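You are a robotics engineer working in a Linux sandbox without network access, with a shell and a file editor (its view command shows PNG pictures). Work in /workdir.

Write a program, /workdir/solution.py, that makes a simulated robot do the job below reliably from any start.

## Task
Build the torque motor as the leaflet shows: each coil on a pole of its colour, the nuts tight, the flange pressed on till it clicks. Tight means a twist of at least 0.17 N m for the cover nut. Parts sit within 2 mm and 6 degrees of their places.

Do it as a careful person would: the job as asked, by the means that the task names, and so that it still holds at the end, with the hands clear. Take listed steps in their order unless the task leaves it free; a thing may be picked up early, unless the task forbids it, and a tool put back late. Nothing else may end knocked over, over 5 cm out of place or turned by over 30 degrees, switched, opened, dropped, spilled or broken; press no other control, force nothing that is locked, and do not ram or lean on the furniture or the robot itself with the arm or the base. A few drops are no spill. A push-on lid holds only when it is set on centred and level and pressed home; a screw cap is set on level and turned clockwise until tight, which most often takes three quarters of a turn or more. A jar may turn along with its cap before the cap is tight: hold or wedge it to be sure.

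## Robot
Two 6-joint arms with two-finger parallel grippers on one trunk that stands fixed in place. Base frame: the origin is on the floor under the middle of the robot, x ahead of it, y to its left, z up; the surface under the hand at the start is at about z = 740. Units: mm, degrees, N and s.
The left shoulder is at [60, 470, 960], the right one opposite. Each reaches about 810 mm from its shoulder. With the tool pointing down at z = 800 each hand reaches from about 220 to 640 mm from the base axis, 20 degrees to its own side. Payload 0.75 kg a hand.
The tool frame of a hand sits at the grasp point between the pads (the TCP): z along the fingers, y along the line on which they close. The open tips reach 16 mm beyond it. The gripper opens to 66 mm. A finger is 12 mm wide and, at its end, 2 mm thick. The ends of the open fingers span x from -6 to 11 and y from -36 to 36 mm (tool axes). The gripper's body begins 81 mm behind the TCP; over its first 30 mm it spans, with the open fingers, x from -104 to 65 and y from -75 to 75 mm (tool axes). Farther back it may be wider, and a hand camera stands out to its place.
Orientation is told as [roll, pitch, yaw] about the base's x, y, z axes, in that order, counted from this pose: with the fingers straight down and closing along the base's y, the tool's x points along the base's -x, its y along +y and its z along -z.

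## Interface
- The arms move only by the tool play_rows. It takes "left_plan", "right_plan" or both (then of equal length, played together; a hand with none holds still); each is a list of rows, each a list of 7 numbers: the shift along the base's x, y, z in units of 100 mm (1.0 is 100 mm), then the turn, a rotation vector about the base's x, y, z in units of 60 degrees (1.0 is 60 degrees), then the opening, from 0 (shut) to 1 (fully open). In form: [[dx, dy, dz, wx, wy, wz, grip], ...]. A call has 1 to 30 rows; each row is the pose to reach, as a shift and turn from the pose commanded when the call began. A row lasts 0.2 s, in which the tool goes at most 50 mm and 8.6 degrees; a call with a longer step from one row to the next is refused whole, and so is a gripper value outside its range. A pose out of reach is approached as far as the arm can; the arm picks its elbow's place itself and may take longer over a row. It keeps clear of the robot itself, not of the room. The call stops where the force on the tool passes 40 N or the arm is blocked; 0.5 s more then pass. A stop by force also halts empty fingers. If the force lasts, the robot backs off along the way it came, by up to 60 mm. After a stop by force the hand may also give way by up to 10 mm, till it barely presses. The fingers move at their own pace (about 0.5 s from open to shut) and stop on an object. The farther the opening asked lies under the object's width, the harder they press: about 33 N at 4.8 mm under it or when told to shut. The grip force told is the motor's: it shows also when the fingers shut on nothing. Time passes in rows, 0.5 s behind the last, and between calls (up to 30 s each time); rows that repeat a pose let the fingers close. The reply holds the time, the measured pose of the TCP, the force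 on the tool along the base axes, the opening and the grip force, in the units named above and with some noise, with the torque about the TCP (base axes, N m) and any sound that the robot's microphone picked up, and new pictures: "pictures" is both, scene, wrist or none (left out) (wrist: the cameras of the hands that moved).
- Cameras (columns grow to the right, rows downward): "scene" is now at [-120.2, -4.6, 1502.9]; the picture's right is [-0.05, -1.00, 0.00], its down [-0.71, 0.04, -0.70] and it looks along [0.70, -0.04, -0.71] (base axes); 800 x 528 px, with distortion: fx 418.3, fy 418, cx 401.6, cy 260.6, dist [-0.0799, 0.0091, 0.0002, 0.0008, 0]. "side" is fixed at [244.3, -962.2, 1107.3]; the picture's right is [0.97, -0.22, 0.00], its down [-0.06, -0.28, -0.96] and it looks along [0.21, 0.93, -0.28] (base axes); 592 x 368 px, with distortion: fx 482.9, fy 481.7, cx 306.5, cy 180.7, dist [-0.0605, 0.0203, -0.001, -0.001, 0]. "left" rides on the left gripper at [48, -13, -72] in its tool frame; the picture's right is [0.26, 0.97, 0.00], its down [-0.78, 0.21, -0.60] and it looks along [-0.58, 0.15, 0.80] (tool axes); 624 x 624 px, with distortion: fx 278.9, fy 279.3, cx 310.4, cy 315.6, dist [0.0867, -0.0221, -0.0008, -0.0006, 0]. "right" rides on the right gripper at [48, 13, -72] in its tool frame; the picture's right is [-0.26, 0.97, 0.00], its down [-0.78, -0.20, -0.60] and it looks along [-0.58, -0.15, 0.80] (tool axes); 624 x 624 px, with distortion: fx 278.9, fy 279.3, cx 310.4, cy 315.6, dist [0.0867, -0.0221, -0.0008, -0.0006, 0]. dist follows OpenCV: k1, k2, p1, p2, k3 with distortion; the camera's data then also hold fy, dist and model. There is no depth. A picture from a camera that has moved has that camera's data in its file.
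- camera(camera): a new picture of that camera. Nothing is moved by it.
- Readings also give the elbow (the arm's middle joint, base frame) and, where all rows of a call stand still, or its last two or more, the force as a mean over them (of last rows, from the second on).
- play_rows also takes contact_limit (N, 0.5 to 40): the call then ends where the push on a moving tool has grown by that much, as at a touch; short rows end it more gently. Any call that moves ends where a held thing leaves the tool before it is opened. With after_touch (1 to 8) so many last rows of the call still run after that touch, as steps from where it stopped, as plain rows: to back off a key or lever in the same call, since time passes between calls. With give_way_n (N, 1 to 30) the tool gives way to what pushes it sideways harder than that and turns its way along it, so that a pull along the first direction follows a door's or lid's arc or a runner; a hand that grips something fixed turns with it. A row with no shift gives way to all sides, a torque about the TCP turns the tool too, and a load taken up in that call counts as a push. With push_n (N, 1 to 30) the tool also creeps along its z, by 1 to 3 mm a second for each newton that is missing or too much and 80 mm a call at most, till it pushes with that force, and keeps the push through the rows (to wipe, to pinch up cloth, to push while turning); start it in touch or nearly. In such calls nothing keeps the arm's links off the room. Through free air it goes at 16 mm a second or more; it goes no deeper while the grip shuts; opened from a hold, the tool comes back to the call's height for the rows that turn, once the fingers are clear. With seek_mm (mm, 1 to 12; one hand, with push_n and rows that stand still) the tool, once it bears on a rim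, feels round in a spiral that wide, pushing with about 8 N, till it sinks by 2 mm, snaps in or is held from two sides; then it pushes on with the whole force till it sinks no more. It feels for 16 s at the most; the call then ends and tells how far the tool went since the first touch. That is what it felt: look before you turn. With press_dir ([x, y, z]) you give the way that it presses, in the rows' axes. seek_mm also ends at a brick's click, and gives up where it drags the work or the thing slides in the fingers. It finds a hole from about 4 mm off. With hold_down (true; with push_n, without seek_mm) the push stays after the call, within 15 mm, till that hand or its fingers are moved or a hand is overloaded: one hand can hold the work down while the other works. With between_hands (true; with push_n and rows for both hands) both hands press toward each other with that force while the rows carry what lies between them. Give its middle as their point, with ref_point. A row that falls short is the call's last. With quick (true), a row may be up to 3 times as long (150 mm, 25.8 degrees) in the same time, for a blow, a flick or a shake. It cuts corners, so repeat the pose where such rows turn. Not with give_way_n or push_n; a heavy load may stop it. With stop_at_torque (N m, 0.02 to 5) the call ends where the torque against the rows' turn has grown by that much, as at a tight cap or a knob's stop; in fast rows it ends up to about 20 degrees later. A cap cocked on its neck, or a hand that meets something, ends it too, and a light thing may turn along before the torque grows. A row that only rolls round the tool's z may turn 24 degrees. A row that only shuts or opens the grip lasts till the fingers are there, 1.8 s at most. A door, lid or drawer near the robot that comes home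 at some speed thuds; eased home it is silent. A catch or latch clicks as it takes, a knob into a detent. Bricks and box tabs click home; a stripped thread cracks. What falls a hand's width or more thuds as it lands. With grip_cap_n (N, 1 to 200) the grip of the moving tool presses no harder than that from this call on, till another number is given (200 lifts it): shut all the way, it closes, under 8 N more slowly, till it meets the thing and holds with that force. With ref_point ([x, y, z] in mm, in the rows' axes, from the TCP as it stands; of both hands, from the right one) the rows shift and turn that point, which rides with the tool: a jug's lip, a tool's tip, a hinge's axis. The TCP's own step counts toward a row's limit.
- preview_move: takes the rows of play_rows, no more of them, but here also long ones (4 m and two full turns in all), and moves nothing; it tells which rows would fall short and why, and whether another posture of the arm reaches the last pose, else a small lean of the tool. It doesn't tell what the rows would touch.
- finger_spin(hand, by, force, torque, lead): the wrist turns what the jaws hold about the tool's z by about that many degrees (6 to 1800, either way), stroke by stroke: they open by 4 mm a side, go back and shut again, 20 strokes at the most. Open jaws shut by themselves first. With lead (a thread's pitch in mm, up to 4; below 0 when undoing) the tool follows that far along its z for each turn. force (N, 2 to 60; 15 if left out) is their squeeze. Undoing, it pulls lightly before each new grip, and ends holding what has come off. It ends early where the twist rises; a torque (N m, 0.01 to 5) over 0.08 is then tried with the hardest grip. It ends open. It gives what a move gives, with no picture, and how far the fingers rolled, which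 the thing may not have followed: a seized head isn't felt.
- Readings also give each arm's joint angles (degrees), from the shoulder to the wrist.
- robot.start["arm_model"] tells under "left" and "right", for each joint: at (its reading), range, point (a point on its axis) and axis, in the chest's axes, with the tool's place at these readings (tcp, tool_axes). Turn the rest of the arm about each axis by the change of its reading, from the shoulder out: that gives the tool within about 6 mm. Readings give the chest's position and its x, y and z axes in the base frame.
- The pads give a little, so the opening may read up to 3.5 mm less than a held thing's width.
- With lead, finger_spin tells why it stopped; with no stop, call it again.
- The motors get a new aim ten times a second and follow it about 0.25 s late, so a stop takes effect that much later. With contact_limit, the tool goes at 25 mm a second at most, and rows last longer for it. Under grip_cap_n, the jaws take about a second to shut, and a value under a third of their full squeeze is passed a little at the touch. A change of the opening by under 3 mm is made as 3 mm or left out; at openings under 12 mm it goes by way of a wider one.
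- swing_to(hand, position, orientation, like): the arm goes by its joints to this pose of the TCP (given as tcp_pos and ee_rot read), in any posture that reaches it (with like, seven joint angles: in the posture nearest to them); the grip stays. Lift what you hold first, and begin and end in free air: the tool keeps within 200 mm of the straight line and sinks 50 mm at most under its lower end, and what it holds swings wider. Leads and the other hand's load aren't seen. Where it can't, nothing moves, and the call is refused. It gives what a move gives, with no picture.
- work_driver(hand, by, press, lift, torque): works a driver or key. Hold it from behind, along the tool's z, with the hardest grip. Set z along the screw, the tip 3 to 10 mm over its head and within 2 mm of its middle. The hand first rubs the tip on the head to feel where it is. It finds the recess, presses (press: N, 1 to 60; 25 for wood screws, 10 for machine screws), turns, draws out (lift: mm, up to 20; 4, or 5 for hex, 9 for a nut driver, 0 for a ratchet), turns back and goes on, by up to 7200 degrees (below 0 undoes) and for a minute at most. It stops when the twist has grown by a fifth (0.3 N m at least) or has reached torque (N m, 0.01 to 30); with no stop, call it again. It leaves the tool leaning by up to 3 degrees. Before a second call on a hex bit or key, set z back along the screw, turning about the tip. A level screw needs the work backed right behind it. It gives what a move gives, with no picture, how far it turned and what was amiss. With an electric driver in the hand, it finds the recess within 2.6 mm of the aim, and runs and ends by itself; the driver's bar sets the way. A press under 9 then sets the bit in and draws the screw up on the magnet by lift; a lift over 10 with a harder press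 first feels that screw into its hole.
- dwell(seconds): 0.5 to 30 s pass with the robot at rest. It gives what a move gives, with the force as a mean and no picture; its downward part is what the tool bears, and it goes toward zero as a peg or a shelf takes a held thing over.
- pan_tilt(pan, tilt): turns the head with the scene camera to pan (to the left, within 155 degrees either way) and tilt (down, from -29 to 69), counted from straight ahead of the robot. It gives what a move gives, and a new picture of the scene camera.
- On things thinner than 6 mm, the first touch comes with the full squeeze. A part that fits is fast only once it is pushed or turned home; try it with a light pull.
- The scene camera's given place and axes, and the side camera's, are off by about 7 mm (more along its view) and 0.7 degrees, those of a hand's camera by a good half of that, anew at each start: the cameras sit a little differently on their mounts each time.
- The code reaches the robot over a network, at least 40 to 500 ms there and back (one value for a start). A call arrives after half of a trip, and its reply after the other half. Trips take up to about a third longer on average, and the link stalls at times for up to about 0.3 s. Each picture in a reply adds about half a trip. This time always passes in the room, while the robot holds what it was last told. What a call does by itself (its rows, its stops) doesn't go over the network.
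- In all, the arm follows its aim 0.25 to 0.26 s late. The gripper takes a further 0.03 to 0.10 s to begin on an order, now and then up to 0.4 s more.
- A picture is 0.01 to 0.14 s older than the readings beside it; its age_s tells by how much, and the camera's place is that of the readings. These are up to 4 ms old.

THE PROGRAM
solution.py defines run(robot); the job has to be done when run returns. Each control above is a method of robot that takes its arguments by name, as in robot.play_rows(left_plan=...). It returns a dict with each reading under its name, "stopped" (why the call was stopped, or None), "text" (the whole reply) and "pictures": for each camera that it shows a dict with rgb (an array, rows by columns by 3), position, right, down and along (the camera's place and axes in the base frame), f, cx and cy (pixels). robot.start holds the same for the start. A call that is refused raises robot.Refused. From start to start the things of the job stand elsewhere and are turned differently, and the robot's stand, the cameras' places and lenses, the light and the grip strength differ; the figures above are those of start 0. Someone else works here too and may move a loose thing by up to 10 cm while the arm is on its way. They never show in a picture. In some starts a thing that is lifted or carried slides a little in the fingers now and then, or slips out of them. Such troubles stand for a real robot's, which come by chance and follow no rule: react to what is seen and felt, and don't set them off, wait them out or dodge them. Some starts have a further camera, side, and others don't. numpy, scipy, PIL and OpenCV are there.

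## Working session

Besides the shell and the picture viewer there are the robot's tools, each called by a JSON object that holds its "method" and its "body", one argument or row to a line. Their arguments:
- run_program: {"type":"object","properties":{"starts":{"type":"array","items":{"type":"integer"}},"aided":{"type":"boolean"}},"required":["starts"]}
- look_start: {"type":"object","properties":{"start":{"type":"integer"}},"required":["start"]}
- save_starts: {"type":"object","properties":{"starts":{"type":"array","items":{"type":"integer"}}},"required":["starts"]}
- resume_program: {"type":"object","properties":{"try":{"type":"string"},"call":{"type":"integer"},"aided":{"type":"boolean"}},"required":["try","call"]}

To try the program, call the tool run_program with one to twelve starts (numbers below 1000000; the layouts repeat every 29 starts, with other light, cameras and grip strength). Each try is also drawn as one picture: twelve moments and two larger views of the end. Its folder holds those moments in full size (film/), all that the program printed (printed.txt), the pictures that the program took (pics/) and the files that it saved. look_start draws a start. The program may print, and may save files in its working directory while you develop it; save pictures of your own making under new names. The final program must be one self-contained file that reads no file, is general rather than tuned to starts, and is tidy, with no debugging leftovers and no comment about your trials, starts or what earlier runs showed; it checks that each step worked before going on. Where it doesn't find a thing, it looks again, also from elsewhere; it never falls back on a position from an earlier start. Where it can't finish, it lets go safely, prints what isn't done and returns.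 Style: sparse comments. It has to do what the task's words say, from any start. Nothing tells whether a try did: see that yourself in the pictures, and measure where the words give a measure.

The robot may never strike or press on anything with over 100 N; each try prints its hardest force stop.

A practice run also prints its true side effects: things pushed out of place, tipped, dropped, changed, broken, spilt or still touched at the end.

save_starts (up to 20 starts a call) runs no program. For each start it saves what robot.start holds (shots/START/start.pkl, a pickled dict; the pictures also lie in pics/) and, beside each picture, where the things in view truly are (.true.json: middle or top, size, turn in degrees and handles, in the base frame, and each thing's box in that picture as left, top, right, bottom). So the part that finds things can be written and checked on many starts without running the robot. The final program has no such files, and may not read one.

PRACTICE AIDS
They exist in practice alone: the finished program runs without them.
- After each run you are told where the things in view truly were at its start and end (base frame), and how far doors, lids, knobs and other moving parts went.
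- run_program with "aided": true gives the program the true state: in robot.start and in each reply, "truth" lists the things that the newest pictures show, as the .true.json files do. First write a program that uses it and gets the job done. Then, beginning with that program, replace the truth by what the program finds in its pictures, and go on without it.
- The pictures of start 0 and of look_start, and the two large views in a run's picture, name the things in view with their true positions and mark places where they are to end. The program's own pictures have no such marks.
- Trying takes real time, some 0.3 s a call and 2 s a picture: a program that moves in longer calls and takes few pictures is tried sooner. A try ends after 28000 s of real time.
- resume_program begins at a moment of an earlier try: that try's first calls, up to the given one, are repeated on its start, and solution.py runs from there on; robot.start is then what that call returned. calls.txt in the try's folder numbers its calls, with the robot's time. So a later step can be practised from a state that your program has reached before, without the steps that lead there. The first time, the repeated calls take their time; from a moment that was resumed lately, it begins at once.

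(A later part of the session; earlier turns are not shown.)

```bash
cd /workdir; cat dev/src/50_plan.py; cat dev/test_standup.py
```

```text
# ---------------------------------------------------------------- which hand does what, and how it leans

LEANS = rad([0, 8, 16, 22, 28, 34, 40, 45, 50, 54])
TIPPING_LEANS = rad([-40, -30, -20, -9, 0, 10, 19, 29, 39, 50])
HEADINGS = rad(np.arange(0, 360, 10))
HAND_OVER = 12.0


@dataclass
class Move:
    """One hand takes a part with the attitude `take` and brings it with the attitude `give` to a seat or a spot."""
    cost: float
    hand: Hand
    part: Part
    take: np.ndarray
    give: np.ndarray
    seat: np.ndarray = None
    spot: np.ndarray = None

    def result(self, t):
        """The part as this move would leave it at t."""
        return Part(self.part.kind, t, self.part.yaw + heading_of(self.give) - heading_of(self.take), self.part.tilt)


def cheapest(moves):
    return min(filter(None, moves), key=lambda move: move.cost, default=None)


class Planner:
    """Finds the easiest way to bring a part of one kind to one of its seats."""

    def __init__(self, work, kind, to_come=()):
        self.work, self.kind, self.motor = work, kind, work.motor
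        self.solids, self.known = self.motor.solids() + list(to_come), {}

    def costs(self, hand, lean, t, shift=0.0, but=None):
        """Per heading, the effort of gripping the part with its foot at t."""
        kind, key = self.kind, (hand.side, lean, *t, shift, but)
            on_motor = t[2] > TABLE
            solids = self.solids + [s for p in self.work.loose if p is not but for s in p.kind.solids(p.t, 2)]
            opening = min(kind.width + (5 if on_motor else 12), FULL_OPEN)
            rise = TABLE + kind.gates[0] + 8 - t[2] if on_motor else kind.height + 25 - kind.grip
            behind_motor = self.motor.t[0] + 95 - 0.15 * abs(t - self.motor.t)[1]
            back = np.inf if on_motor else max(t[0] + kind.radius + 15, behind_motor)
            costs = hand.efforts(t + kind.grip * UP, opening, solids, lean, HEADINGS + shift, rise, kind.weight, back)
            for other, place, R in self.work.failed:
                if other is hand and norm(place - t) < 10:
                    costs += [6 * (norm(rotvec(attitude(h, lean) @ R.T)) < rad(17)) for h in HEADINGS + shift]
            self.known[key] = costs

    def pair(self, hand, lean, part, t, yaw=None):
        """The cheapest move of a part to t, turned to `yaw` (in thirds of a turn) if that is given; or None."""
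        shift = 0.0 if yaw is None else yaw - part.yaw
        takes = self.costs(hand, lean, part.t, but=part)
        if not np.isfinite(takes).any():
            return None
        gives = self.costs(hand, lean, t, shift, but=part if t[2] == TABLE else None)
        total = takes[:, None] + gives
        if yaw is not None:
            k = np.arange(len(HEADINGS))
            total = np.where((k[:, None] - k) % 12 == 0, total, np.inf)
        while np.isfinite(total).any():
            i, j = np.unravel_index(total.argmin(), total.shape)
            take, give = attitude(HEADINGS[i], lean), attitude(HEADINGS[j] + shift, lean)
            if not hand.reaches(part.t + self.kind.grip * UP, take):
                total[i] = takes[i] = np.inf
            elif not hand.reaches(t + self.kind.grip * UP, give):
                total[:, j] = gives[j] = np.inf
            else:
                return Move(total[i, j] + (hand is not self.work.busy), hand, part, take, give)
        return None

    def ease(self, part):
        """The least effort with which a part can be taken."""
        return min(self.costs(hand, lean, part.t, but=part).min() for hand in self.work.hands for lean in LEANS)

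    def release(self, seat):
        return self.motor.at(seat + (self.kind.seat + self.kind.slide) * UP)

    def grips(self):
        """The ways to hold a part on a free seat as (effort, hand, lean, seat), easiest first."""
        grips = [(self.costs(hand, lean, self.release(seat)).min(), hand, lean, seat)
                 for hand, lean, seat in itertools.product(self.work.hands, LEANS, self.motor.free_seats(self.kind))]
        grips = sorted((grip for grip in grips if np.isfinite(grip[0])), key=lambda grip: grip[0])
        if not grips:
            raise Trouble(f'no hand reaches the seat of the {self.kind.name}')
        hardest = max((grip[3] for grip in grips), key=lambda seat: min(g[0] for g in grips if g[3] is seat))
        return [grip for grip in grips if grip[3] is hardest or self.kind is not NUT]

    def direct(self, part, grips):
        moves = []
        for _, hand, lean, seat in grips:
            move = self.pair(hand, lean, part, self.release(seat), self.motor.yaw if self.kind is COVER else None)
            if move:
                move.seat = seat
                moves.append(move)
        return cheapest(moves)

    def spots(self, part, hands):
        """Free places on the table, the roomiest and handiest first; what may roll keeps well off the edge."""
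        edge, margin = self.work.table_edge, 50 if part.tilt else max(22, 0.7 * self.kind.radius)
        others = [s for p in self.work.loose if p is not part for s in p.kind.solids(p.t)] + self.motor.solids()[:1]
        options = []
        for x, y in grid(*[np.arange(a, b, 12) for a, b in zip(edge.min(0), edge.max(0))]):
            t = on_table((x, y))
            room = clearance(t[None], others) - self.kind.radius
            if room > 14 and cv2.pointPolygonTest(edge, (x, y), True) > margin:
                far = [norm((t - hand.shoulder)[:2]) for hand in hands]
                options.append((300 / min(room, 45) + sum(max(0, d - 520) / 12 + max(0, 330 - d) / 6 for d in far), t))
        spots = []
        for _, t in sorted(options, key=lambda o: o[0]):
            spots += [t] if all(norm(t - spot) > 30 for spot in spots) else []
        return spots

    def relay(self, part, grips):
        """The cheapest move of a part to a spot from where it can be brought to its seat."""
        takers, moves = grips[:5], []
        for hand in self.work.hands:
            leans = [lean for lean in LEANS if np.isfinite(self.costs(hand, lean, part.t, but=part)).any()][:3]
            for t in self.spots(part, (hand, takers[0][1]))[:10] if leans else ():
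                move = cheapest(self.pair(hand, lean, part, t) for lean in leans)
                after = move and self.direct(move.result(t), takers)
                if after:
                    move.spot, move.cost = t, 0.4 * move.cost + after.cost + HAND_OVER
                    moves.append(move)
        return cheapest(moves)

    def tippings(self, part, hand, spots, rests):
        """The moves, cheapest first, that set a fallen part on a spot with one of the tilts `rests`."""
        options, grip, count = [], self.kind.grip * UP, len(HEADINGS)
        across = [(0, 1), (count // 2, -1)] if part.tilt % 180 else itertools.product(range(0, count, 3), (1, -1))
        for (i, way), lean, rest in itertools.product(across, TIPPING_LEANS, rests):
            then, take = lean + way * rad(part.tilt - rest), attitude(part.yaw + HEADINGS[i], lean)
            if TIPPING_LEANS[0] - 0.02 < then < TIPPING_LEANS[-1] + 0.02:
                first = self.costs(hand, lean, part.t, part.yaw, but=part)[i]
                if np.isfinite(first) and hand.reaches(part.t + grip, take):
                    options += [(first + cost + rest / 2, take, heading, then, t) for t in spots
                                for heading, cost in zip(HEADINGS, self.costs(hand, then, t, but=part))
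                                if np.isfinite(cost)]
        for cost, take, heading, lean, t in sorted(options, key=lambda o: o[0]):
            if hand.reaches(t + grip, attitude(heading, lean)):
                yield Move(cost, hand, part, take, attitude(heading, lean), spot=t)

    def stand_up(self, part):
        """The move that tips a fallen part toward upright, or else lays it where that can be done."""
        rests = [rest for rest in (0, *self.kind.falls) if rest < part.tilt]
        spots = {hand: self.spots(part, [hand])[:6] for hand in self.work.hands}
        moves = [next(self.tippings(part, hand, spots[hand], rests), None) for hand in spots]
        for hand in spots if not any(moves) else ():
            for move in itertools.islice(self.tippings(part, hand, spots[hand], [part.tilt]), 0, 600, 10):
                if next(self.tippings(move.result(move.spot), hand, [move.spot], rests), None):
                    moves.append(move)
                    break
        if not any(moves):
            raise Trouble(f'no way was found to stand the {self.kind.name} up')
        return cheapest(moves)

    def best(self, parts, relay):
        """`relay` tells whether the part is set down on the way: 'never', 'always' or 'if easier'."""
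        if any(part.tilt for part in parts):
            return self.stand_up(max(parts, key=lambda part: part.tilt))
        grips = self.grips()
        moves = [] if relay == 'always' else list(filter(None, (self.direct(part, grips) for part in parts)))
        if not moves or relay != 'never' and cheapest(moves).cost > 2 * grips[0][0] + HAND_OVER + 3:
            moves += filter(None, (self.relay(part, grips) for part in parts))
        if not moves:
            raise Trouble(f'no way was found to bring the {self.kind.name} to its seat')
        return cheapest(moves)


def widest_stroke(hands, point, solids):
    """The hand, lean and run of headings that turn a nut at `point` farthest with the least effort."""
    options = []
    for hand, lean in itertools.product(hands, LEANS):
        headings = hand.outward(point) + rad(np.arange(120, -121, -4))
        costs = hand.efforts(point, NUT.width + 10, solids, lean, headings, 8)
        most = max(lean_effort(lean) + 14, costs.min() + 6)
        fine = [cost < most and hand.reaches(point, attitude(h, lean)) for cost, h in zip(costs, headings)]
        runs = [list(run) for good, run in itertools.groupby(range(len(fine)), fine.__getitem__) if good]
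        run = max(runs, key=len, default=[])
        if len(run) > 4:
            options.append((400 / len(run) + costs[run].mean(), hand, lean, headings[run]))
    if not options:
        raise Trouble('no hand can turn a nut')
    return min(options, key=lambda o: o[0])[1:]
import sys
exec(open(sys.argv[1]).read())
import types,time,collections
L=pickle.load(open('dev/layouts.pkl','rb'))
KINDS={k.name:k for k in COILS+[BEARING,ROTOR,COVER,NUT,FLANGE]}
res=collections.defaultdict(list)
for s in range(29):
  st=pickle.load(open(f'shots/{s}/start.pkl','rb')); w=Work(types.SimpleNamespace(start=st))
  m=[t for t in L[s] if t['name']=='motor stator'][0]; w.calibration.places.append(np.r_[m['centre'][:2],rad(m['yaw'])])
  for k in range(6): w.motor.votes[k,k%3]=1
  for j,(kind,tilt) in enumerate(((COILS[0],90),(NUT,58.6),(NUT,90),(NUT,180))):
    rng=np.random.default_rng(s*10+j)
    w.loose=[Part(KINDS[t['name']],on_table(t['centre']),rad(t['yaw'])) for t in L[s] if t['name'] in KINDS]
    things = [part.t + circle(part.kind.radius, 0) for part in w.loose] + [w.motor.t + circle(82, 0)]
    w.table_edge = cv2.convexHull(np.vstack(things)[:, :2].astype(np.float32))[:, 0]
    if kind is NUT: w.loose=[p for p in w.loose if p.kind in (NUT,FLANGE)]
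    p=w.of_kind(kind)[rng.integers(2)]; p.tilt=tilt; p.yaw=rng.uniform(0,6.28); n=0
    try:
        while p.tilt and n<6:
            pl=Planner(w,kind); mv=pl.stand_up(p); n+=1
            R=mv.give@mv.take.T@p.pose()[0]; q=Part.posed(kind,R,mv.spot); p.t,p.yaw,p.tilt=mv.spot,q.yaw,q.tilt
        res[kind.name,tilt].append(n)
    except Trouble: res[kind.name,tilt].append(-n-1)
for k,v in res.items(): print(k,*v)
```

```bash
cd /workdir; cat dev/src/10_arm.py; cat dev/src/30_hand.py
```

```text
"""Builds the torque motor: coils, bearing, rotor, cover, nuts and flange, in the leaflet's order."""
import itertools
from contextlib import suppress
from dataclasses import dataclass

import cv2
import numpy as np
from scipy.spatial.transform import Rotation

rad, deg, norm = np.radians, np.degrees, np.linalg.norm
EYE = np.eye(3)
UP = EYE[2]
FLAT = np.array([1.0, 1.0, 0.0])
DOWN = np.diag([-1.0, 1.0, -1.0])
TABLE = 740.0


class Trouble(Exception):
    """A step did not work out."""


class Stopped(Trouble):
    """A move ended before its last row."""


class Overload(Stopped):
    """A move ended at the force limit, which the joints' friction alone can trip far out."""


def turn(v):
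    return cv2.Rodrigues(np.array(v, float))[0]


def rotvec(R):
    v = np.array([R[2, 1] - R[1, 2], R[0, 2] - R[2, 0], R[1, 0] - R[0, 1]]) / 2
    cosine = (np.trace(R) - 1) / 2
    if cosine < -0.9:
        return Rotation.from_matrix(R).as_rotvec()
    return v * np.arctan2(norm(v), cosine) / (norm(v) + 1e-15)


def wrap(a, period=2 * np.pi):
    return (a + period / 2) % period - period / 2


def bearing_of(v):
    return np.arctan2(v[1], v[0])


def polar(r, a, z=0.0):
    return np.array([r * np.cos(a), r * np.sin(a), z])


def attitude(heading, lean=0.0):
    """Tool axes with the hand camera facing `heading` and the fingers leaning that way."""
    return turn(UP * heading) @ turn([0, -lean, 0]) @ DOWN


def heading_of(R):
    return bearing_of(np.cross(R[:, 1], UP))


def righting(axis, tilt=0):
    """The smallest turn that leaves `axis` so many degrees from the vertical."""
    v = np.cross(axis, UP)
    return turn(v / (norm(v) + 1e-12) * (np.arctan2(norm(v), axis[2]) - rad(tilt)))


def slant(axis):
    return deg(np.arccos(np.clip(axis[2], -1, 1)))


def between(a, b, share):
    return a[0] + (b[0] - a[0]) * share, turn(rotvec(b[1] @ a[1].T) * share) @ a[1]


# ---------------------------------------------------------------- arms

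JOINTS = [0, 1, 3, 4, 5, 6]
FRICTION = rad([0.12, 0.6, 0.35, 0.09, 0.14, 0.15])
FRICTION_PER_MM = rad([0, 0.001, 0, 0, 0, 0])
SAG_PER_MM = rad([0, 0.0027, 0.0012, 0, 0.0013, 0])
YIELD_PER_NMM = rad(1e-3 / np.array([2.0, 2.3, 5.0, 0.6, 2.0, 0.3]))
SCATTER = rad([0.08, 0.16, 0.25, 0.12, 0.2, 0.16])
LIMIT_MARGINS = rad([(3, -3), (3, 0), (14, -3), (3, -3), (3, -3), (3, -3)])
SUBSETS = [list(s) for n in range(1, 7) for s in itertools.combinations(range(6), n)]
SHOULDER = np.eye(6)[1]
FULL_OPEN = 66.0
FOREHAND = 200.0
UPPER_ARM, FOREARM = 306.0, 300.0
MOST_STRETCH = 597.0
MOST_STRAIN = 11.7


class Link:
    """The robot with its newest readings."""

    def __init__(self, robot):
        self.robot, self.reading, self.arms = robot, dict(robot.start), []
        self.clicks = 0

    def call(self, name, **arguments):
        try:
            reply = getattr(self.robot, name)(**arguments)
        except self.robot.Refused as refusal:
            for arm in self.arms:
                arm.aim = None
            raise Trouble(f'{name} was refused: {refusal}')
        self.reading.update(reply)
        self.clicks += any(sound in str(reply.get('heard')) for sound in ('click', 'snap'))
        for arm in self.arms:
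            arm.update()
            if reply.get('stopped') or any('out of reach' in key for key in reply):
                arm.aim = None
        why = reply.get('stopped')
        if why:
            raise (Overload if 'force' in why or 'blocked' in why else Stopped)(why)
        return reply


class Arm:
    """One arm, steered joint by joint so that friction, sag and encoder offsets are made up for."""

    def __init__(self, link, side):
        self.link, self.side = link, side
        model = link.reading['arm_model'][side]
        chest = np.array(link.reading['chest position'])
        self.zero = rad(np.array(model['at'])[JOINTS])
        self.limits = rad(np.array(model['range'])[JOINTS])
        self.points = np.array(model['point'])[JOINTS] + chest
        self.axes = np.array(model['axis'])[JOINTS]
        self.axes /= norm(self.axes, axis=1)[:, None]
        self.home = (np.array(model['tcp']) + chest, Rotation.from_matrix(np.array(model['tool_axes']).T).as_matrix())
        self.shoulder = self.points[1]
        self.offsets = np.zeros(6)
        self.sag = np.zeros(6)
        self.load = 0.0
        self.grip = 1.0
        self.aim = None
        self.update()

    def forward(self, q):
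        R, t, axes, points = EYE, np.zeros(3), np.empty((6, 3)), np.empty((6, 3))
        for i, (a, p, angle) in enumerate(zip(self.axes, self.points, q - self.zero)):
            axes[i], points[i] = R @ a, R @ p + t
            R = R @ turn(a * angle)
            t = points[i] - R @ p
        P = R @ self.home[0] + t
        return P, R @ self.home[1], np.vstack([np.cross(axes, P - points).T, axes.T])

    def true(self, q):
        return self.forward(q + self.offsets)

    def inverse(self, P, R, q=None):
        """Joint readings at which the tool is truly at (P, R), or None."""
        if q is None:
            waist = self.outward(P - FOREHAND * R[:, 2])
            q = np.array([waist, 0.4, 1.4, 0, 1.2, wrap(waist - heading_of(R))])
        weights = np.array([1, 1, 1, 1e4, 1e4, 1e4])
        for n in range(30):
            p, r, J = self.true(q)
            e = np.r_[P - p, rotvec(R @ r.T)]
            if norm(e[:3]) < 0.02 and norm(e[3:]) < (1e-4 if n < 15 else 0.03):
                low, high = (self.limits + LIMIT_MARGINS).T
                return q if np.all((low < q) & (q < high)) else None
            d = np.linalg.solve(J.T @ (J * weights[:, None]) + 30 * np.eye(6), J.T @ (e * weights))
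            q = q + d / max(1.0, np.abs(d).max() / 0.4)
        return None

    def update(self):
        r, side = self.link.reading, self.side
        told = rad(np.array(r[side + '_joint angles'])[JOINTS])
        P, R, J = self.forward(told)
        seen = Rotation.from_euler('xyz', r[side + '_ee_rot'], degrees=True).as_matrix() @ DOWN
        e = np.r_[(r[side + '_tcp_pos'] - P) / 100, rotvec(seen @ R.T), np.zeros(6)]
        self.q = told + np.linalg.lstsq(np.vstack([J[:3] / 100, J[3:], np.eye(6)]), e, rcond=None)[0]
        self.P, self.R, self.J = self.true(self.q)
        self.opening = r[side + '_opening']
        self.torque = np.array(r[side + '_ft_torque'])

    def outward(self, P):
        return bearing_of(P[:2] - self.shoulder[:2])

    def stretch(self, P, R):
        return norm(P - FOREHAND * R[:, 2] - self.shoulder)

    def elevation(self, P, R):
        """The upper arm's angle above the level."""
        wrist = P - FOREHAND * R[:, 2] - self.shoulder
        cosine = (UPPER_ARM ** 2 + wrist @ wrist - FOREARM ** 2) / (2 * UPPER_ARM * norm(wrist))
        return np.arcsin(wrist[2] / norm(wrist)) + np.arccos(min(cosine, 1))

    def wrist_bend(self, P, R):
        """Degrees between the forearm and the tool."""
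        wrist, elevation = P - FOREHAND * R[:, 2], self.elevation(P, R)
        elbow = self.shoulder + UPPER_ARM * polar(np.cos(elevation), self.outward(wrist), np.sin(elevation))
        return deg(np.arccos(np.clip((wrist - elbow) @ R[:, 2] / FOREARM, -1, 1)))

    def shoulder_room(self, P, R):
        """Degrees by which the shoulder could still sink."""
        at_home = self.limits[1, 1] - self.zero[1] + self.offsets[1]
        return deg(at_home + self.elevation(P, R) - self.elevation(*self.home))

    def strain(self, P, R, load):
        """Gravity's torque on the shoulder in N m; near MOST_STRAIN the shoulder can hardly lift."""
        wrist, tool = (norm((point - self.shoulder)[:2]) for point in (P - FOREHAND * R[:, 2], P))
        return (8.27 * UPPER_ARM * np.cos(self.elevation(P, R)) + 8.65 * wrist + (5.2 + load) * tool) / 1000

    def softness(self):
        """Millimetres by which the tool gives way to each newton from below."""
        return YIELD_PER_NMM[1] * self.J[2, 1] ** 2

    def raised(self, P, R, floor):
        """The point P lifted to the height `floor` and drawn in as far as the arm's length needs."""
        wrist = np.r_[P[:2], max(P[2], floor)] - FOREHAND * R[:, 2] - self.shoulder
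        wrist[:2] *= min(1.0, np.sqrt(MOST_STRETCH ** 2 - wrist[2] ** 2) / norm(wrist[:2]))
        return wrist + FOREHAND * R[:, 2] + self.shoulder

    def order(self, q, way=0.0, push=0.0):
        """The pose to ask for, so that joints turning the given ways come to q and press down with `push`."""
        lever = -self.forward(q)[2][2]
        lead = way * (FRICTION + FRICTION_PER_MM * lever)
        return self.forward(q + lead - self.sag + lever * (YIELD_PER_NMM * (push - self.load) - SAG_PER_MM))[:2]

    def resync(self):
        """Gives an absolute aim, as the aim is not known at the start or after a stop."""
        P, R = self.order(self.q)
        angles = Rotation.from_matrix(R @ DOWN).as_euler('xyz', degrees=True)
        self.link.call('swing_to', hand=self.side, position=P.tolist(), orientation=angles.tolist(),
                       like=np.insert(deg(self.q), 2, 0.0).tolist())
        self.aim = P, R
        return self.aim

    def play(self, aims, opening=None, pictures='none', **options):
        """Sets the opening, then plays the poses as rows."""
        last = self.aim or self.resync()
        steps = [last] if opening is not None or not aims else []
        if opening is not None:
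            self.grip = float(np.clip(opening / FULL_OPEN, 0, 1))
        for aim in aims:
            n = int(max(norm(aim[0] - last[0]) / 44, deg(norm(rotvec(aim[1] @ last[1].T))) / 8.2)) + 1
            steps += [between(last, aim, (k + 1) / n) for k in range(n)]
            last = aim
        for i in range(0, len(steps), 30):
            (P0, R0), part = self.aim or self.resync(), steps[i:i + 30]
            rows = [np.r_[(P - P0) / 100, deg(rotvec(R @ R0.T)) / 60, self.grip].round(7).tolist() for P, R in part]
            self.aim = part[-1]
            self.link.call('play_rows', **{self.side + '_plan': rows}, pictures=pictures, **options)

    def follow(self, path, learn=True, slower=1, **options):
        """Runs through joint targets, each joint aimed ahead by its friction."""
        start, last, aims = self.q, self.q, []
        for q in path:
            way = np.where(np.abs(q - last) > rad(0.02), np.sign(q - last), 0)
            climb = rad(max(0.35, 3 * (MOST_STRAIN - self.strain(*self.true(last)[:2], self.load))))
            rows = slower * max(1, int(np.ceil((last[1] - q[1]) / climb)))
            aims += [self.order(step, way) for step in np.linspace(last, q, rows + 1)[1:]]
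            last = q
        self.play(aims, **options)
        if learn and np.abs(self.q - last).max() < rad(1.5):
            miss = np.clip(self.q - last, -rad(0.6), rad(0.6))
            if self.strain(self.P, self.R, self.load) > MOST_STRAIN - 0.5:
                miss[1] = min(miss[1], 0)
            self.sag += miss * np.where((way == 0) | (np.abs(self.q - start) < rad(0.04)), 0.08, 0.15)

    def persist(self, plan, **options):
        """Follows a planned path, and after an overload once more and slowly."""
        try:
            self.follow(self.eased(plan()), **options)
        except Overload:
            self.follow(self.eased(plan()), slower=3, **options)

    def line(self, waypoints, speed):
        """Joint targets along straight lines through true poses, `speed` mm a row."""
        path, q, last = [], self.q, (self.P, self.R)
        for pose in waypoints:
            n = int(max(norm(pose[0] - last[0]) / speed, deg(norm(rotvec(pose[1] @ last[1].T))) / 7.6)) + 1
            for k in range(n):
                q = self.inverse(*between(last, pose, (k + 1) / n), q)
                if q is None:
                    raise Trouble(f'the {self.side} arm cannot reach {np.round(pose[0])}')
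                path.append(q)
            last = pose
        return path

    def eased(self, path):
        before = path[-2] if len(path) > 1 else self.q
        long = norm(self.true(path[-1])[0] - self.true(before)[0]) > 12
        return path[:-1] + [0.75 * path[-1] + 0.25 * before] * int(long) + path[-1:]

    def go(self, P, R, speed=25.0, **options):
        self.persist(lambda: self.line([(P, R)], speed), **options)

    def lift(self, height, speed=10.0):
        P, R = self.raised(self.P, self.R, self.P[2] + height), self.R
        for _ in range(4):
            if self.P[2] < P[2] - 0.35 * height:
                self.go(P, R, speed)

    def route(self, P, R, floor):
        """Up to the height `floor`, over to (P, R) joint by joint, and down."""
        path = self.line([(self.raised(self.P, self.R, floor), self.R)], 25) if self.P[2] < floor - 8 else []
        first, end = path[-1] if path else self.q, self.inverse(P, R)
        above = self.inverse(self.raised(P, R, floor), R, end)
        if end is None or above is None:
            raise Trouble(f'the {self.side} arm cannot reach {np.round(P)}')
        n = int(max(np.abs(above - first).max() / rad(7), norm(self.true(above)[0] - self.true(first)[0]) / 36)) + 1
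        for q in np.linspace(first, above, n + 1)[1:]:
            p, r, _ = self.true(q)
            higher = self.inverse(self.raised(p, r, floor), r, q) if p[2] < floor - 8 else q
            path.append(q if higher is None else higher)
        if P[2] < floor:
            path += list(np.linspace(above, end, int((floor - P[2]) / 18) + 2)[1:])
        return path

    def travel(self, P, R, floor, **options):
        self.persist(lambda: self.route(P, R, floor), **options)

    def jacobian(self, tip):
        return np.vstack([self.J[:3] + np.cross(self.J[3:].T, self.R @ tip).T, self.J[3:]])

    def nudge(self, tip, depth, shift=np.zeros(3), spin=0.0):
        """Lowers the tool point `tip` by `depth` with the shoulder alone; `shift` and `spin` leave the elbow out."""
        J, joints = self.jacobian(tip), np.eye(6)[[0, 1, 3, 4, 5]]
        weights = np.diag([1, 1, 1, 25, 25, 60])
        d = np.linalg.lstsq(weights @ J @ joints.T, weights @ np.r_[shift, 0, 0, spin], rcond=None)[0] @ joints
        q = self.q + d - SHOULDER * depth / J[2, 1]
        with suppress(Overload):
            self.follow([(self.q + q) / 2] * int(norm(shift) > 3) + [q], learn=False)

    def settle(self, P, R, tip, side=0.5, height=1.5, tilt=0.8, spin=3.0, tries=12, along=UP):
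        """Nudges as few joints as needed until the tool point `tip` is where it is in the pose (P, R)."""
        weights = np.diag(1 / np.array([side, side, height, rad(tilt), rad(tilt), rad(spin)]))
        weights[:2, 2] = -along[:2] / along[2] / side
        for attempt in range(tries + 1):
            e = weights @ np.r_[P + R @ tip - self.P - self.R @ tip, rotvec(R @ self.R.T)]
            off = max(norm(e[:2]), abs(e[2]), norm(e[3:5]), abs(e[5]))
            if off < max(1, 2 * attempt / tries) or attempt == tries:
                return off
            J, options = weights @ self.jacobian(tip), []
            for s in SUBSETS:
                d = np.linalg.solve(J[:, s].T @ J[:, s] + 200 * np.eye(len(s)), J[:, s].T @ e)
                risk = np.minimum((J[:, s] ** 2).sum(0) * SCATTER[s] ** 2, 2.0).sum()
                options.append((norm(e - J[:, s] @ d) ** 2 + 0.15 * risk, s, d))
            _, s, d = min(options, key=lambda o: o[0])
            with suppress(Overload):
                self.follow([self.q + d @ np.eye(6)[s]])


# ---------------------------------------------------------------- hand cameras

class Fingers:
    """The two fingers in tool axes; y counts outward from the pad."""
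    LINES = np.array([[(8.84, 3.68, 13.19), (17.01, 20.84, -26.86)], [(4.09, 0.04, 16.58), (0.84, 0.12, 16.37)],
                      [(-2.79, 0.34, 13.03), (-24.72, 6.47, -47.27)]])
    WEDGE = np.array([(7.7, 0, 16.8), (-2, 0, 16.8), (7.9, 2.4, 16.8), (-2, 2.4, 16.8),
                      (-27.3, 7.2, -54.3), (19.5, 5.7, -39), (19.8, 26.7, -40.5), (-22, 26.7, -40.5)])
    KNUCKLE = np.array([(19.5, 5.7, -39), (19.8, 26.7, -40.5), (28.8, 5.7, -49), (26, 50, -47), (26, 90, -70),
                        (-30, 90, -75), (-18.6, 7.4, -59), (-27.3, 7.2, -54.3), (-25, 10, -85), (19.7, 28, -59.5)])

    def __init__(self, opening):
        self.opening = opening

    def both(self, P):
        return [(P + [0, self.opening / 2, 0]) * [1, sign, 1] for sign in (-1, 1)]

    def points(self, eye):
        P, T = [], []
        for sign, lines in zip((-1, 1), self.both(self.LINES)):
            for (a, b), n, way in zip(lines, (24, 6, 24), (-1, 1, 1)):
                P.append(np.linspace(a, b, n))
                T.append(np.tile((b - a) / norm(b - a) * sign * way, (n, 1)))
        return np.vstack(P), np.vstack(T)

    def blank(self, picture):
        """Takes the fingers out of a picture whose pose is given in tool axes."""
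        for corners in self.both(self.WEDGE) + self.both(self.KNUCKLE):
            pairs = np.array(list(itertools.combinations(corners, 2)))
            picture.blank(np.linspace(pairs[:, 0], pairs[:, 1], 12).reshape(-1, 3))

    def hull(self):
        """Points on the fingers, their carriages, the camera and the gripper's body."""
        edges = [np.linspace(self.WEDGE[a], self.WEDGE[b], 12) for a, b in ((0, 5), (1, 4), (2, 6), (3, 7))]
        faces = [(edges[a] + edges[b]) / 2 for a, b in ((0, 1), (2, 3), (0, 2))]
        carriage = grid([24], [6, 13, 20, 27], [-46, -54, -62, -70])
        camera = [(x, y, z) for x, z in ((43, -75), (55, -66), (65, -79)) for y in span(24, 8)]
        body = [grid([30], span(75, 7.5), [-81]), grid([-30, 0], span(75, 25), [-81]),
                grid([-104, -70], span(22, 22), [-81])]
        return np.vstack(self.both(np.vstack(edges + faces + [carriage])) + [camera] + body)


def find_mount(data, side, opening):
    """The hand camera's pose in tool axes, measured on the fingers' outline, and how well that fitted."""
    s = 1 if side == 'left' else -1
    picture, fingers = Picture(data), Fingers(opening)
    picture.R = Rotation.from_matrix([[0.256 * s, -0.7758, -0.5767], [0.9667, 0.2055 * s, 0.1528 * s],
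                                      [0, -0.5966, 0.8025]]).as_matrix()
    picture.t = np.array([48.3, -12.8 * s, -72.5])
    P, T = fingers.points(picture.t)
    normals, shifts = picture.outline(P, T)[1], grid(*[span(12, 1)] * 3)
    shade = np.minimum(cv2.GaussianBlur(picture.lab[..., 0], (0, 0), 1.5), 45)
    contrast = np.concatenate([(sample(shade, uv - 3 * normals) - sample(shade, uv + 3 * normals)).mean(1)
                               for uv in (picture.project(P + part[:, None]) for part in np.split(shifts, 25))])
    fit = Fit(picture, fingers, EYE, shifts[contrast.argmax()], [3, 3, 3, 0.25, 0.25, 0.25], pivot=picture.t)
    return fit.R.T @ picture.R, (picture.t - fit.t) @ fit.R, fit.support


GRIP_POINT = np.array([2.5, 0.0, 11.0])
STAND_FRONT, STAND_TOP = 215.0, 780.0


def gripping(point, R):
    return point - R @ GRIP_POINT, R


def lean_effort(lean):
    return abs(deg(lean)) / 6 + max(0, abs(deg(lean)) - 28) ** 2 / 40


def clearance(P, solids):
    """The least distance from points to upright cylinders."""
    x, y, r, z0, z1 = np.reshape(solids, (-1, 5)).T
    out, over = np.hypot(P[:, :1] - x, P[:, 1:2] - y) - r, P[:, 2:] - z1
    return (np.hypot(np.maximum(out, 0), np.maximum(over, 0)) + np.minimum(np.maximum(out, over), 0)).min(initial=99)


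class Hand(Arm):
    """An arm with its camera and the part that it holds, whose pose (R, t) is kept in tool axes."""

    def __init__(self, link, side):
        super().__init__(link, side)
        self.mount = self.kind = self.held = self.origin = None
        self.table_tints = []
        self.measure_mount(link.reading['pictures'][side])

    def measure_mount(self, data):
        R, t, support = find_mount(data, self.side, self.opening)
        if self.mount is None or support > self.mount_support:
            self.mount, self.mount_support = (R, t), support

    def look(self):
        self.play([], pictures='wrist')
        picture = Picture(self.link.reading['pictures'][self.side])
        picture.R, picture.t = self.mount
        Fingers(self.opening).blank(picture)
        picture.R, picture.t = self.R @ self.mount[0], self.P + self.R @ self.mount[1]
        picture.hand, picture.q, picture.tool = self, self.q, (self.P, self.R)
        return picture

    def efforts(self, point, opening, solids, lean, headings, rise, load=0.0, back=np.inf):
        """For each heading, how awkward it is to grip at `point` and to lift by `rise`; inf where it can't be done.

        The leaflet leans away from the line x = `back`.
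        """
        hull, costs = Fingers(opening).hull(), np.full(len(headings), np.inf)
        solids = np.array([s for s in solids if np.hypot(*(point[:2] - s[:2])) < 170 + s[2]])
        for i, heading in enumerate(headings):
            swing = abs(wrap(heading - self.outward(point)))
            if swing > rad(126):
                continue
            P, R = gripping(point, attitude(heading, lean))
            stretch = max(self.stretch(P, R), self.stretch(P + rise * UP, R))
            if 215 < stretch < MOST_STRETCH and self.shoulder_room(P, R) > 1.2:
                body = hull @ R.T + P
                to_leaflet = back + 0.45 * (body[:, 2] - TABLE) - body[:, 0]
                to_stand = np.maximum(body[:, 0] - STAND_FRONT, body[:, 2] - STAND_TOP)
                room = min(clearance(body, solids), to_leaflet.min(), to_stand.min())
                if room > 0.5:
                    spare = MOST_STRAIN - self.strain(P, R, load)
                    costs[i] = (lean_effort(lean) + swing + 25 / min(room, 10) + max(0, stretch - 565) / 6
                                + 4 * max(0, 1.4 - spare) + 25 * max(0, 0.4 - spare)
                                + 3 * max(0, 5 - self.shoulder_room(P, R)) + max(0, 30 - self.wrist_bend(P, R)) / 3)
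        return costs

    def reaches(self, point, R):
        """Whether it gets there from above without straightening or winding up its wrist."""
        postures = (self.inverse(*self.above(gripping(point, R), rise)) for rise in (0, 45))
        return all(q is not None and q[4] > rad(12) and abs(q[3]) < rad(110) and abs(q[5]) < rad(165) for q in postures)

    def above(self, pose, rise):
        return self.raised(*pose, pose[0][2] + rise), pose[1]

    def foot(self):
        return self.P + self.R @ self.held[1]

    def carrying(self, point, R):
        """The pose near the attitude R in which the held part would rest on a level at `point`."""
        axis = self.held[0][:, 2]
        R = righting(R @ axis, self.kind.rest(R @ axis)) @ R
        return point + self.kind.propped(R @ axis) * UP - self.kind.grip * (R @ axis) * FLAT - R @ self.held[1], R

    def measure_held(self, picture):
        """Measures how the part sits between the fingers, and takes it out of the picture."""
        kind, R, t = self.kind, self.R @ self.held[0], self.foot()
        if not self.holds():
            raise Trouble(f'the {kind.name} is lost')
        shifts = grid(span(9, 1), [0], span(9, 1)) @ self.R.T
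        t = t + shifts[search(picture, kind.shape, R, t, shifts).argmax()]
        fit = Fit(picture, kind.shape, R, t, [1.5, 0.7, 1.5, 1.5, 3, 0.01], axes=self.R, pivot=UP * kind.grip)
        if fit.support < 0.4:
            raise Trouble(f'the {kind.name} does not sit well in the fingers')
        tilt = rotvec(fit.R @ R.T)
        doubt = rad(1.2 if kind.radius < 20 else 0.3)
        twist = kind is COVER and cover_yaw(picture, fit, 8) or 0.0
        R = turn(tilt * max(0, 1 - doubt / (norm(tilt) + 1e-9))) @ R @ turn(UP * twist)
        self.held = self.R.T @ R, (fit.t - self.P) @ self.R
        for r, bottom, top in kind.opaque:
            picture.blank(fit.t + np.vstack([circle(r + 1, bottom, 48), circle(r + 1, top, 48)]) @ fit.R.T)
        return fit

    def holds(self):
        return self.kind is not None and abs(self.opening - self.kind.width + 1) < 3.5

    def let_go(self):
        opening = max(self.opening + 6, 35)
        self.play([self.order(self.q)] if self.aim else [])
        self.kind, self.held, self.load = None, None, 0.0
        self.play([], opening)
```

```bash
cd /workdir; cat dev/debug.py; ls runs/035_start131 | head -50; grep -n -E "TROUBLE|STOPPED|confirm|stand|move|Gave" runs/035_start131/out.txt | tail -60
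```

```text
# ======== development only
import pickle, time, traceback, os, sys
np.set_printoptions(precision=2,suppress=True,linewidth=200)
LOG=[]; NOTES=[]; OUT=open('out.txt','w'); LINK=[None]; BASE=[0]
def trace(*a):
    l=LINK[0]; print(f"[{BASE[0]+len(LOG)} {l.reading['time_s']:.0f}s]",*a,file=OUT,flush=True)
_call=Link.call
def _logged(self,name,**kw):
    LINK[0]=self; real=self.robot; box=[]
    class Spy:
        Refused=real.Refused
        def __getattr__(s,n): return lambda **k: box.append(getattr(real,n)(**k)) or box[-1]
    self.robot=Spy()
    try: return _call(self,name,**kw)
    finally:
        self.robot=real
        if box: _keep(self,name,kw,box[0])
def _keep(self,name,kw,r):
    keep={k:v for k,v in r.items() if k!='text'}
    keep['pictures']={c:dict(p,rgb=cv2.imencode('.jpg',p['rgb'],[cv2.IMWRITE_JPEG_QUALITY,97,cv2.IMWRITE_JPEG_SAMPLING_FACTOR,cv2.IMWRITE_JPEG_SAMPLING_FACTOR_444])[1]) for c,p in r.get('pictures',{}).items()}
    LOG.append((name,kw,keep,[(a.q.copy(),a.offsets.copy(),a.sag.copy()) for a in self.arms]))
    if r.get('stopped'): trace('STOPPED',r['stopped'][:130])
    extra={k:v for k,v in r.items() if k not in KEYS and k not in('truth','taken','stops so far') and 'mean force' not in k and 'joints allow' not in k and not k.startswith('stopped')}
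    if extra: trace('REPLY',extra)
    return r
KEYS={'stopped','text','time_s','pictures','chest position','chest axes','head pan, tilt','arm_model'}|{s+'_'+k for s in('left','right') for k in('tcp_pos','ee_rot','force','ft_torque','opening','grip_force','joint angles','elbow')}
Link.call=_logged
_fit=Fit.__init__
def _fitted(self,picture,shape,R,t,*a,**k):
    _fit(self,picture,shape,R,t,*a,**k); self.picture=picture; self.shape=shape
Fit.__init__=_fitted
def show(fit,tag):
    p=fit.picture; P=placed(p,fit.shape,fit.R,fit.t)[0]; u=p.project(P); u=u[sample(p.free,u)>.99]
    NOTES.append((BASE[0]+len(LOG),tag,getattr(p,'index',None),u.astype(np.float32),fit.R,fit.t,p.R,p.t,fit.support))
def truth(name,near):
    tr=[t for t in LINK[0].reading.get('truth') or [] if t['name']==name]
    if not tr: return ''
    t=min(tr,key=lambda t:norm(np.array(t['centre'][:2])-near[:2])); return t['centre'],t['yaw'],t['tilt']
def peek(hand):
    if 'truth' not in LINK[0].reading: return ''
    LINK[0].call('camera',camera=hand.side); return truth('cover nut',hand.P)
def wrapfit(owner,name,tag,what):
    f=getattr(owner,name)
    def g(*a,**k):
        r=f(*a,**k); fit=r[1] if isinstance(r,tuple) else r
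        if fit is None: trace('  '+tag,'NONE'); return r
        nm=what(a); show(fit,tag+' '+nm); trace(f'  {tag} {nm} t',fit.t,'tilt',deg(rotvec(righting(fit.R[:,2]).T))[:2],f'yaw {deg(bearing_of(fit.R[:,0])):.1f} sup {fit.support:.2f}/{fit.count}',truth(nm,fit.t))
        return r
    setattr(owner,name,g)
wrapfit(Motor,'find','find',lambda a:'motor stator'); wrapfit(Motor,'sight','sight',lambda a:'motor stator'); wrapfit(Work,'approach','locate',lambda a:a[1].part.kind.name); wrapfit(Hand,'measure_held','held',lambda a:a[0].kind.name)
_measure=Bench.measure
def _measured(self,p,kind,foot):
    f=_measure(self,p,kind,foot); show(f,'measure '+kind.name); trace('measured',kind.name,round(foot[2],1),f.off,f'tilt {f.tilt:.1f} sup {f.support:.2f}/{f.count}'); return f
Bench.measure=_measured
def wrapins(name):
    f=getattr(Insertion,name)
    def g(self,*a,**k):
        r=f(self,*a,**k); trace('   ',name,*[round(x,1) for x in a[:1]],self.place(),r if r is not None else ''); return r
    setattr(Insertion,name,g)
for _n in('hover','press','feel','enter','sink','run'): wrapins(_n)
_stroke=Screwing.stroke
def _stroked(self,*a,**k):
    r=_stroke(self,*a,**k); h=self.hand; self.total=getattr(self,'total',0)+r[0]*360
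    trace('rolled',round(self.total),(h.P+h.R@GRIP_POINT-self.point)@attitude(heading_of(h.R)),h.opening,round(h.torque[2],2),r[1],peek(h) if k else ''); return r
Screwing.stroke=_stroked
_confirm=Bench.confirm
def _confirmed(self,hand,part):
    t=part.t; r=_confirm(self,hand,part); trace('  confirm',part.kind.name,hand.side,r,t[:2],part.t[:2]-t[:2]); return r
Bench.confirm=_confirmed
_fallen=fallen
def fallen(*a):
    r=_fallen(*a)
    if r: show(r,'fallen'); x=Part.posed(a[1],r.R,r.t); trace('  fallen',x.kind.name,x.t[:2],round(deg(x.yaw)),x.tilt,f'merit {r.merit:.2f}',truth(x.kind.name,x.t))
    return r
_yaw=cover_yaw
def cover_yaw(*a):
    r=_yaw(*a); trace('  cover yaw',r if r is None else round(deg(r),1)); return r
_ws=widest_stroke
def widest_stroke(*a):
    r=_ws(*a); trace('stroke',r[0].side,round(deg(r[1])),deg(r[2][[0,-1]])); return r
_look=Hand.look
def _looked(self,*a,**k):
    p=_look(self,*a,**k); p.index=(len(LOG)-1,self.side); return p
Hand.look=_looked
_settle=Arm.settle
def _settled(self,P,R,tip,**k):
    n=len(LOG); ok=_settle(self,P,R,tip,**k); trace(f'  settle {ok:.1f}',len(LOG)-n,self.P+self.R@tip-P-R@tip,deg(rotvec(self.R@R.T))); return ok
Arm.settle=_settled
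_best=Planner.best
def _planned(self,*a,**k):
    t=time.process_time(); m=_best(self,*a,**k); trace(f'  plan {self.kind.name} {m.hand.side} lean {slant(-m.take[:,2]):.0f}{'' if not m.part.tilt else (round(deg(np.arcsin(-m.take[2,0]))),round(deg(np.arcsin(-m.give[2,0]))))} take {deg(heading_of(m.take)):.0f} give {deg(heading_of(m.give)):.0f} cost {m.cost:.1f}',m.part.t[:2],'seat' if m.spot is None else 'SPOT',m.seat if m.spot is None else m.spot,f'cpu {time.process_time()-t:.1f}'); return m
Planner.best=_planned
_trouble=Trouble.__init__
def _troubled(self,*a):
    _trouble(self,*a)
    if not isinstance(self,Stopped) and LINK[0]: trace('TROUBLE',type(self).__name__,*a)
Trouble.__init__=_troubled
_observe=Bench.observe
def _observed(self,*a,**k):
    old=list(self.loose); _observe(self,*a,**k); new=[p for p in self.loose if p not in old]; gone=[p for p in old if p not in self.loose]
    if new or gone: trace('  map +',[(p.kind.name,*p.t[:2].round().astype(int).tolist()) for p in new],'-',[p.kind.name for p in gone])
Bench.observe=_observed
ALL=COILS+[BEARING,ROTOR,COVER,NUT,FLANGE]
class _Out(pickle.Pickler):
    def persistent_id(self,o):
        if isinstance(o,Kind): return ('kind',o.name)
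        if o is LINK[0].robot: return ('robot',)
        if isinstance(o,type) and globals().get(o.__name__) is o and o.__name__ in('Work','Link','Hand','Motor','Calibration','Part'): return ('class',o.__name__)
def snapshot(w):
    pics=w.link.reading.pop('pictures'); _Out(open(f'snap_{BASE[0]+len(LOG)}.pkl','wb'),2).dump(w); w.link.reading['pictures']=pics
def restore(robot,run,call):
    class _In(pickle.Unpickler):
        def persistent_load(self,p): return robot if p[0]=='robot' else globals()[p[1]] if p[0]=='class' else next(k for k in ALL if k.name==p[1])
    w=_In(open(f'/workdir/runs/{run}/snap_{call}.pkl','rb')).load(); w.link.reading.update(robot.start); LINK[0]=w.link; BASE[0]=call
    return w
_step=Work.add
def _stepped(self,kind,*a,**k):
    trace('=====',kind.name); snapshot(self); return _step(self,kind,*a,**k)
Work.add=_stepped
_run=run
def run(robot):
    t0=time.time(); LINK[0]=Link(robot)
    try: (globals().get('experiment') or _run)(robot)
    except Exception: traceback.print_exc(file=OUT); traceback.print_exc(limit=-2)
    finally:
        import resource
        trace('real time',round(time.time()-t0),'cpu',round(time.process_time()),'MB',resource.getrusage(resource.RUSAGE_SELF).ru_maxrss//1000); pickle.dump((robot.start,LOG,NOTES),open('log.pkl','wb'))
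calls.txt
film
film.png
log.pkl
out.txt
pics
printed.txt
snap_114.pkl
snap_145.pkl
snap_172.pkl
snap_221.pkl
snap_268.pkl
snap_316.pkl
snap_344.pkl
snap_37.pkl
snap_544.pkl
snap_60.pkl
snap_683.pkl
snap_91.pkl
solution.py
15:[39 90s]   confirm red coil right True [440.84 -11.18] [ 0.91 -1.32]
36:[62 124s]   confirm red coil right True [314.02  42.68] [-0.12  0.07]
58:[93 170s]   confirm yellow coil right True [367.41 -72.73] [ 2.02 -3.35]
78:[117 211s]   confirm yellow coil left True [375.38 150.83] [ 0.79 -0.17]
99:[147 256s]   confirm blue coil left True [581.55  99.3 ] [ 0.64 -1.59]
121:[174 296s]   confirm blue coil left True [680.12 209.09] [ 0.93 -2.24]
128:[196 336s]   confirm blue coil right True [387.43  61.61] [ 0.21 -2.23]
149:[224 383s]   confirm ball bearing left True [376.35 239.79] [-1.39 -3.31]
156:[242 417s]   confirm ball bearing right True [388.57  61.44] [ 2.01 -1.48]
176:[270 458s]   confirm magnet rotor right True [ 411.06 -268.74] [-1.29  1.98]
181:[276 474s]   confirm magnet rotor right False [ 409.76 -266.76] [0. 0.]
183:[278 478s]   confirm magnet rotor right True [ 387.99 -330.86] [0.33 0.32]
212:[318 532s]   confirm motor cover right True [ 599.06 -288.37] [-0.88  1.56]
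241:[346 572s]   confirm cover nut right True [ 349.21 -146.49] [ 2.98 -2.03]
371:[532 961s] STOPPED stopped in row 5 (left hand): the torque grew by the amount asked; the commanded pose is now the measured one
374:[535 966s] STOPPED stopped in row 5 (left hand): the torque grew by the amount asked; the commanded pose is now the measured one
377:[538 971s] STOPPED stopped in row 5 (left hand): the torque grew by the amount asked; the commanded pose is now the measured one
386:[548 989s]   confirm cover nut right True [ 303.92 -200.4 ] [0.34 1.24]
455:[639 1248s] STOPPED stopped in row 4 (right hand): the torque grew by the amount asked; the commanded pose is now the measured one
458:[642 1252s] STOPPED stopped in row 4 (right hand): the torque grew by the amount asked; the commanded pose is now the measured one
461:[646 1258s] STOPPED stopped in row 4 (right hand): the torque grew by the amount asked; the commanded pose is now the measured one
465:[650 1262s] TROUBLE Trouble a nut did not get tight
475:[671 1306s] STOPPED stopped in row 4 (right hand): the torque grew by the amount asked; the commanded pose is now the measured one
478:[674 1310s] STOPPED stopped in row 4 (right hand): the torque grew by the amount asked; the commanded pose is now the measured one
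481:[679 1317s] STOPPED stopped in row 6 (right hand): the torque grew by the amount asked; the commanded pose is now the measured one
488:[687 1332s]   confirm cover nut left True [638.58 114.9 ] [-0.48 -0.17]
493:[695 1346s] STOPPED stopped in row 6 (left hand): the held thing left the tool; the commanded pose is now the measured one
502:[716 1397s]   confirm cover nut left True [754.89 277.71] [7.5  0.93]
503:[716 1397s] TROUBLE Trouble no way was found to stand the cover nut up
509:[730 1432s] TROUBLE Trouble no way was found to stand the cover nut up
511:[733 1442s]   confirm cover nut left True [762.39 278.64] [-0.76  0.31]
517:[747 1477s] TROUBLE Trouble no way was found to stand the cover nut up
519:[750 1486s]   confirm cover nut left True [761.63 278.95] [-0.56 -0.05]
527:[767 1530s]   confirm cover nut left True [761.06 278.9 ] [ 0.32 -0.27]
528:[767 1530s] TROUBLE Trouble no way was found to stand the cover nut up
534:[781 1565s] TROUBLE Trouble no way was found to stand the cover nut up
536:[784 1575s]   confirm cover nut left True [761.38 278.63] [0.24 0.2 ]
```

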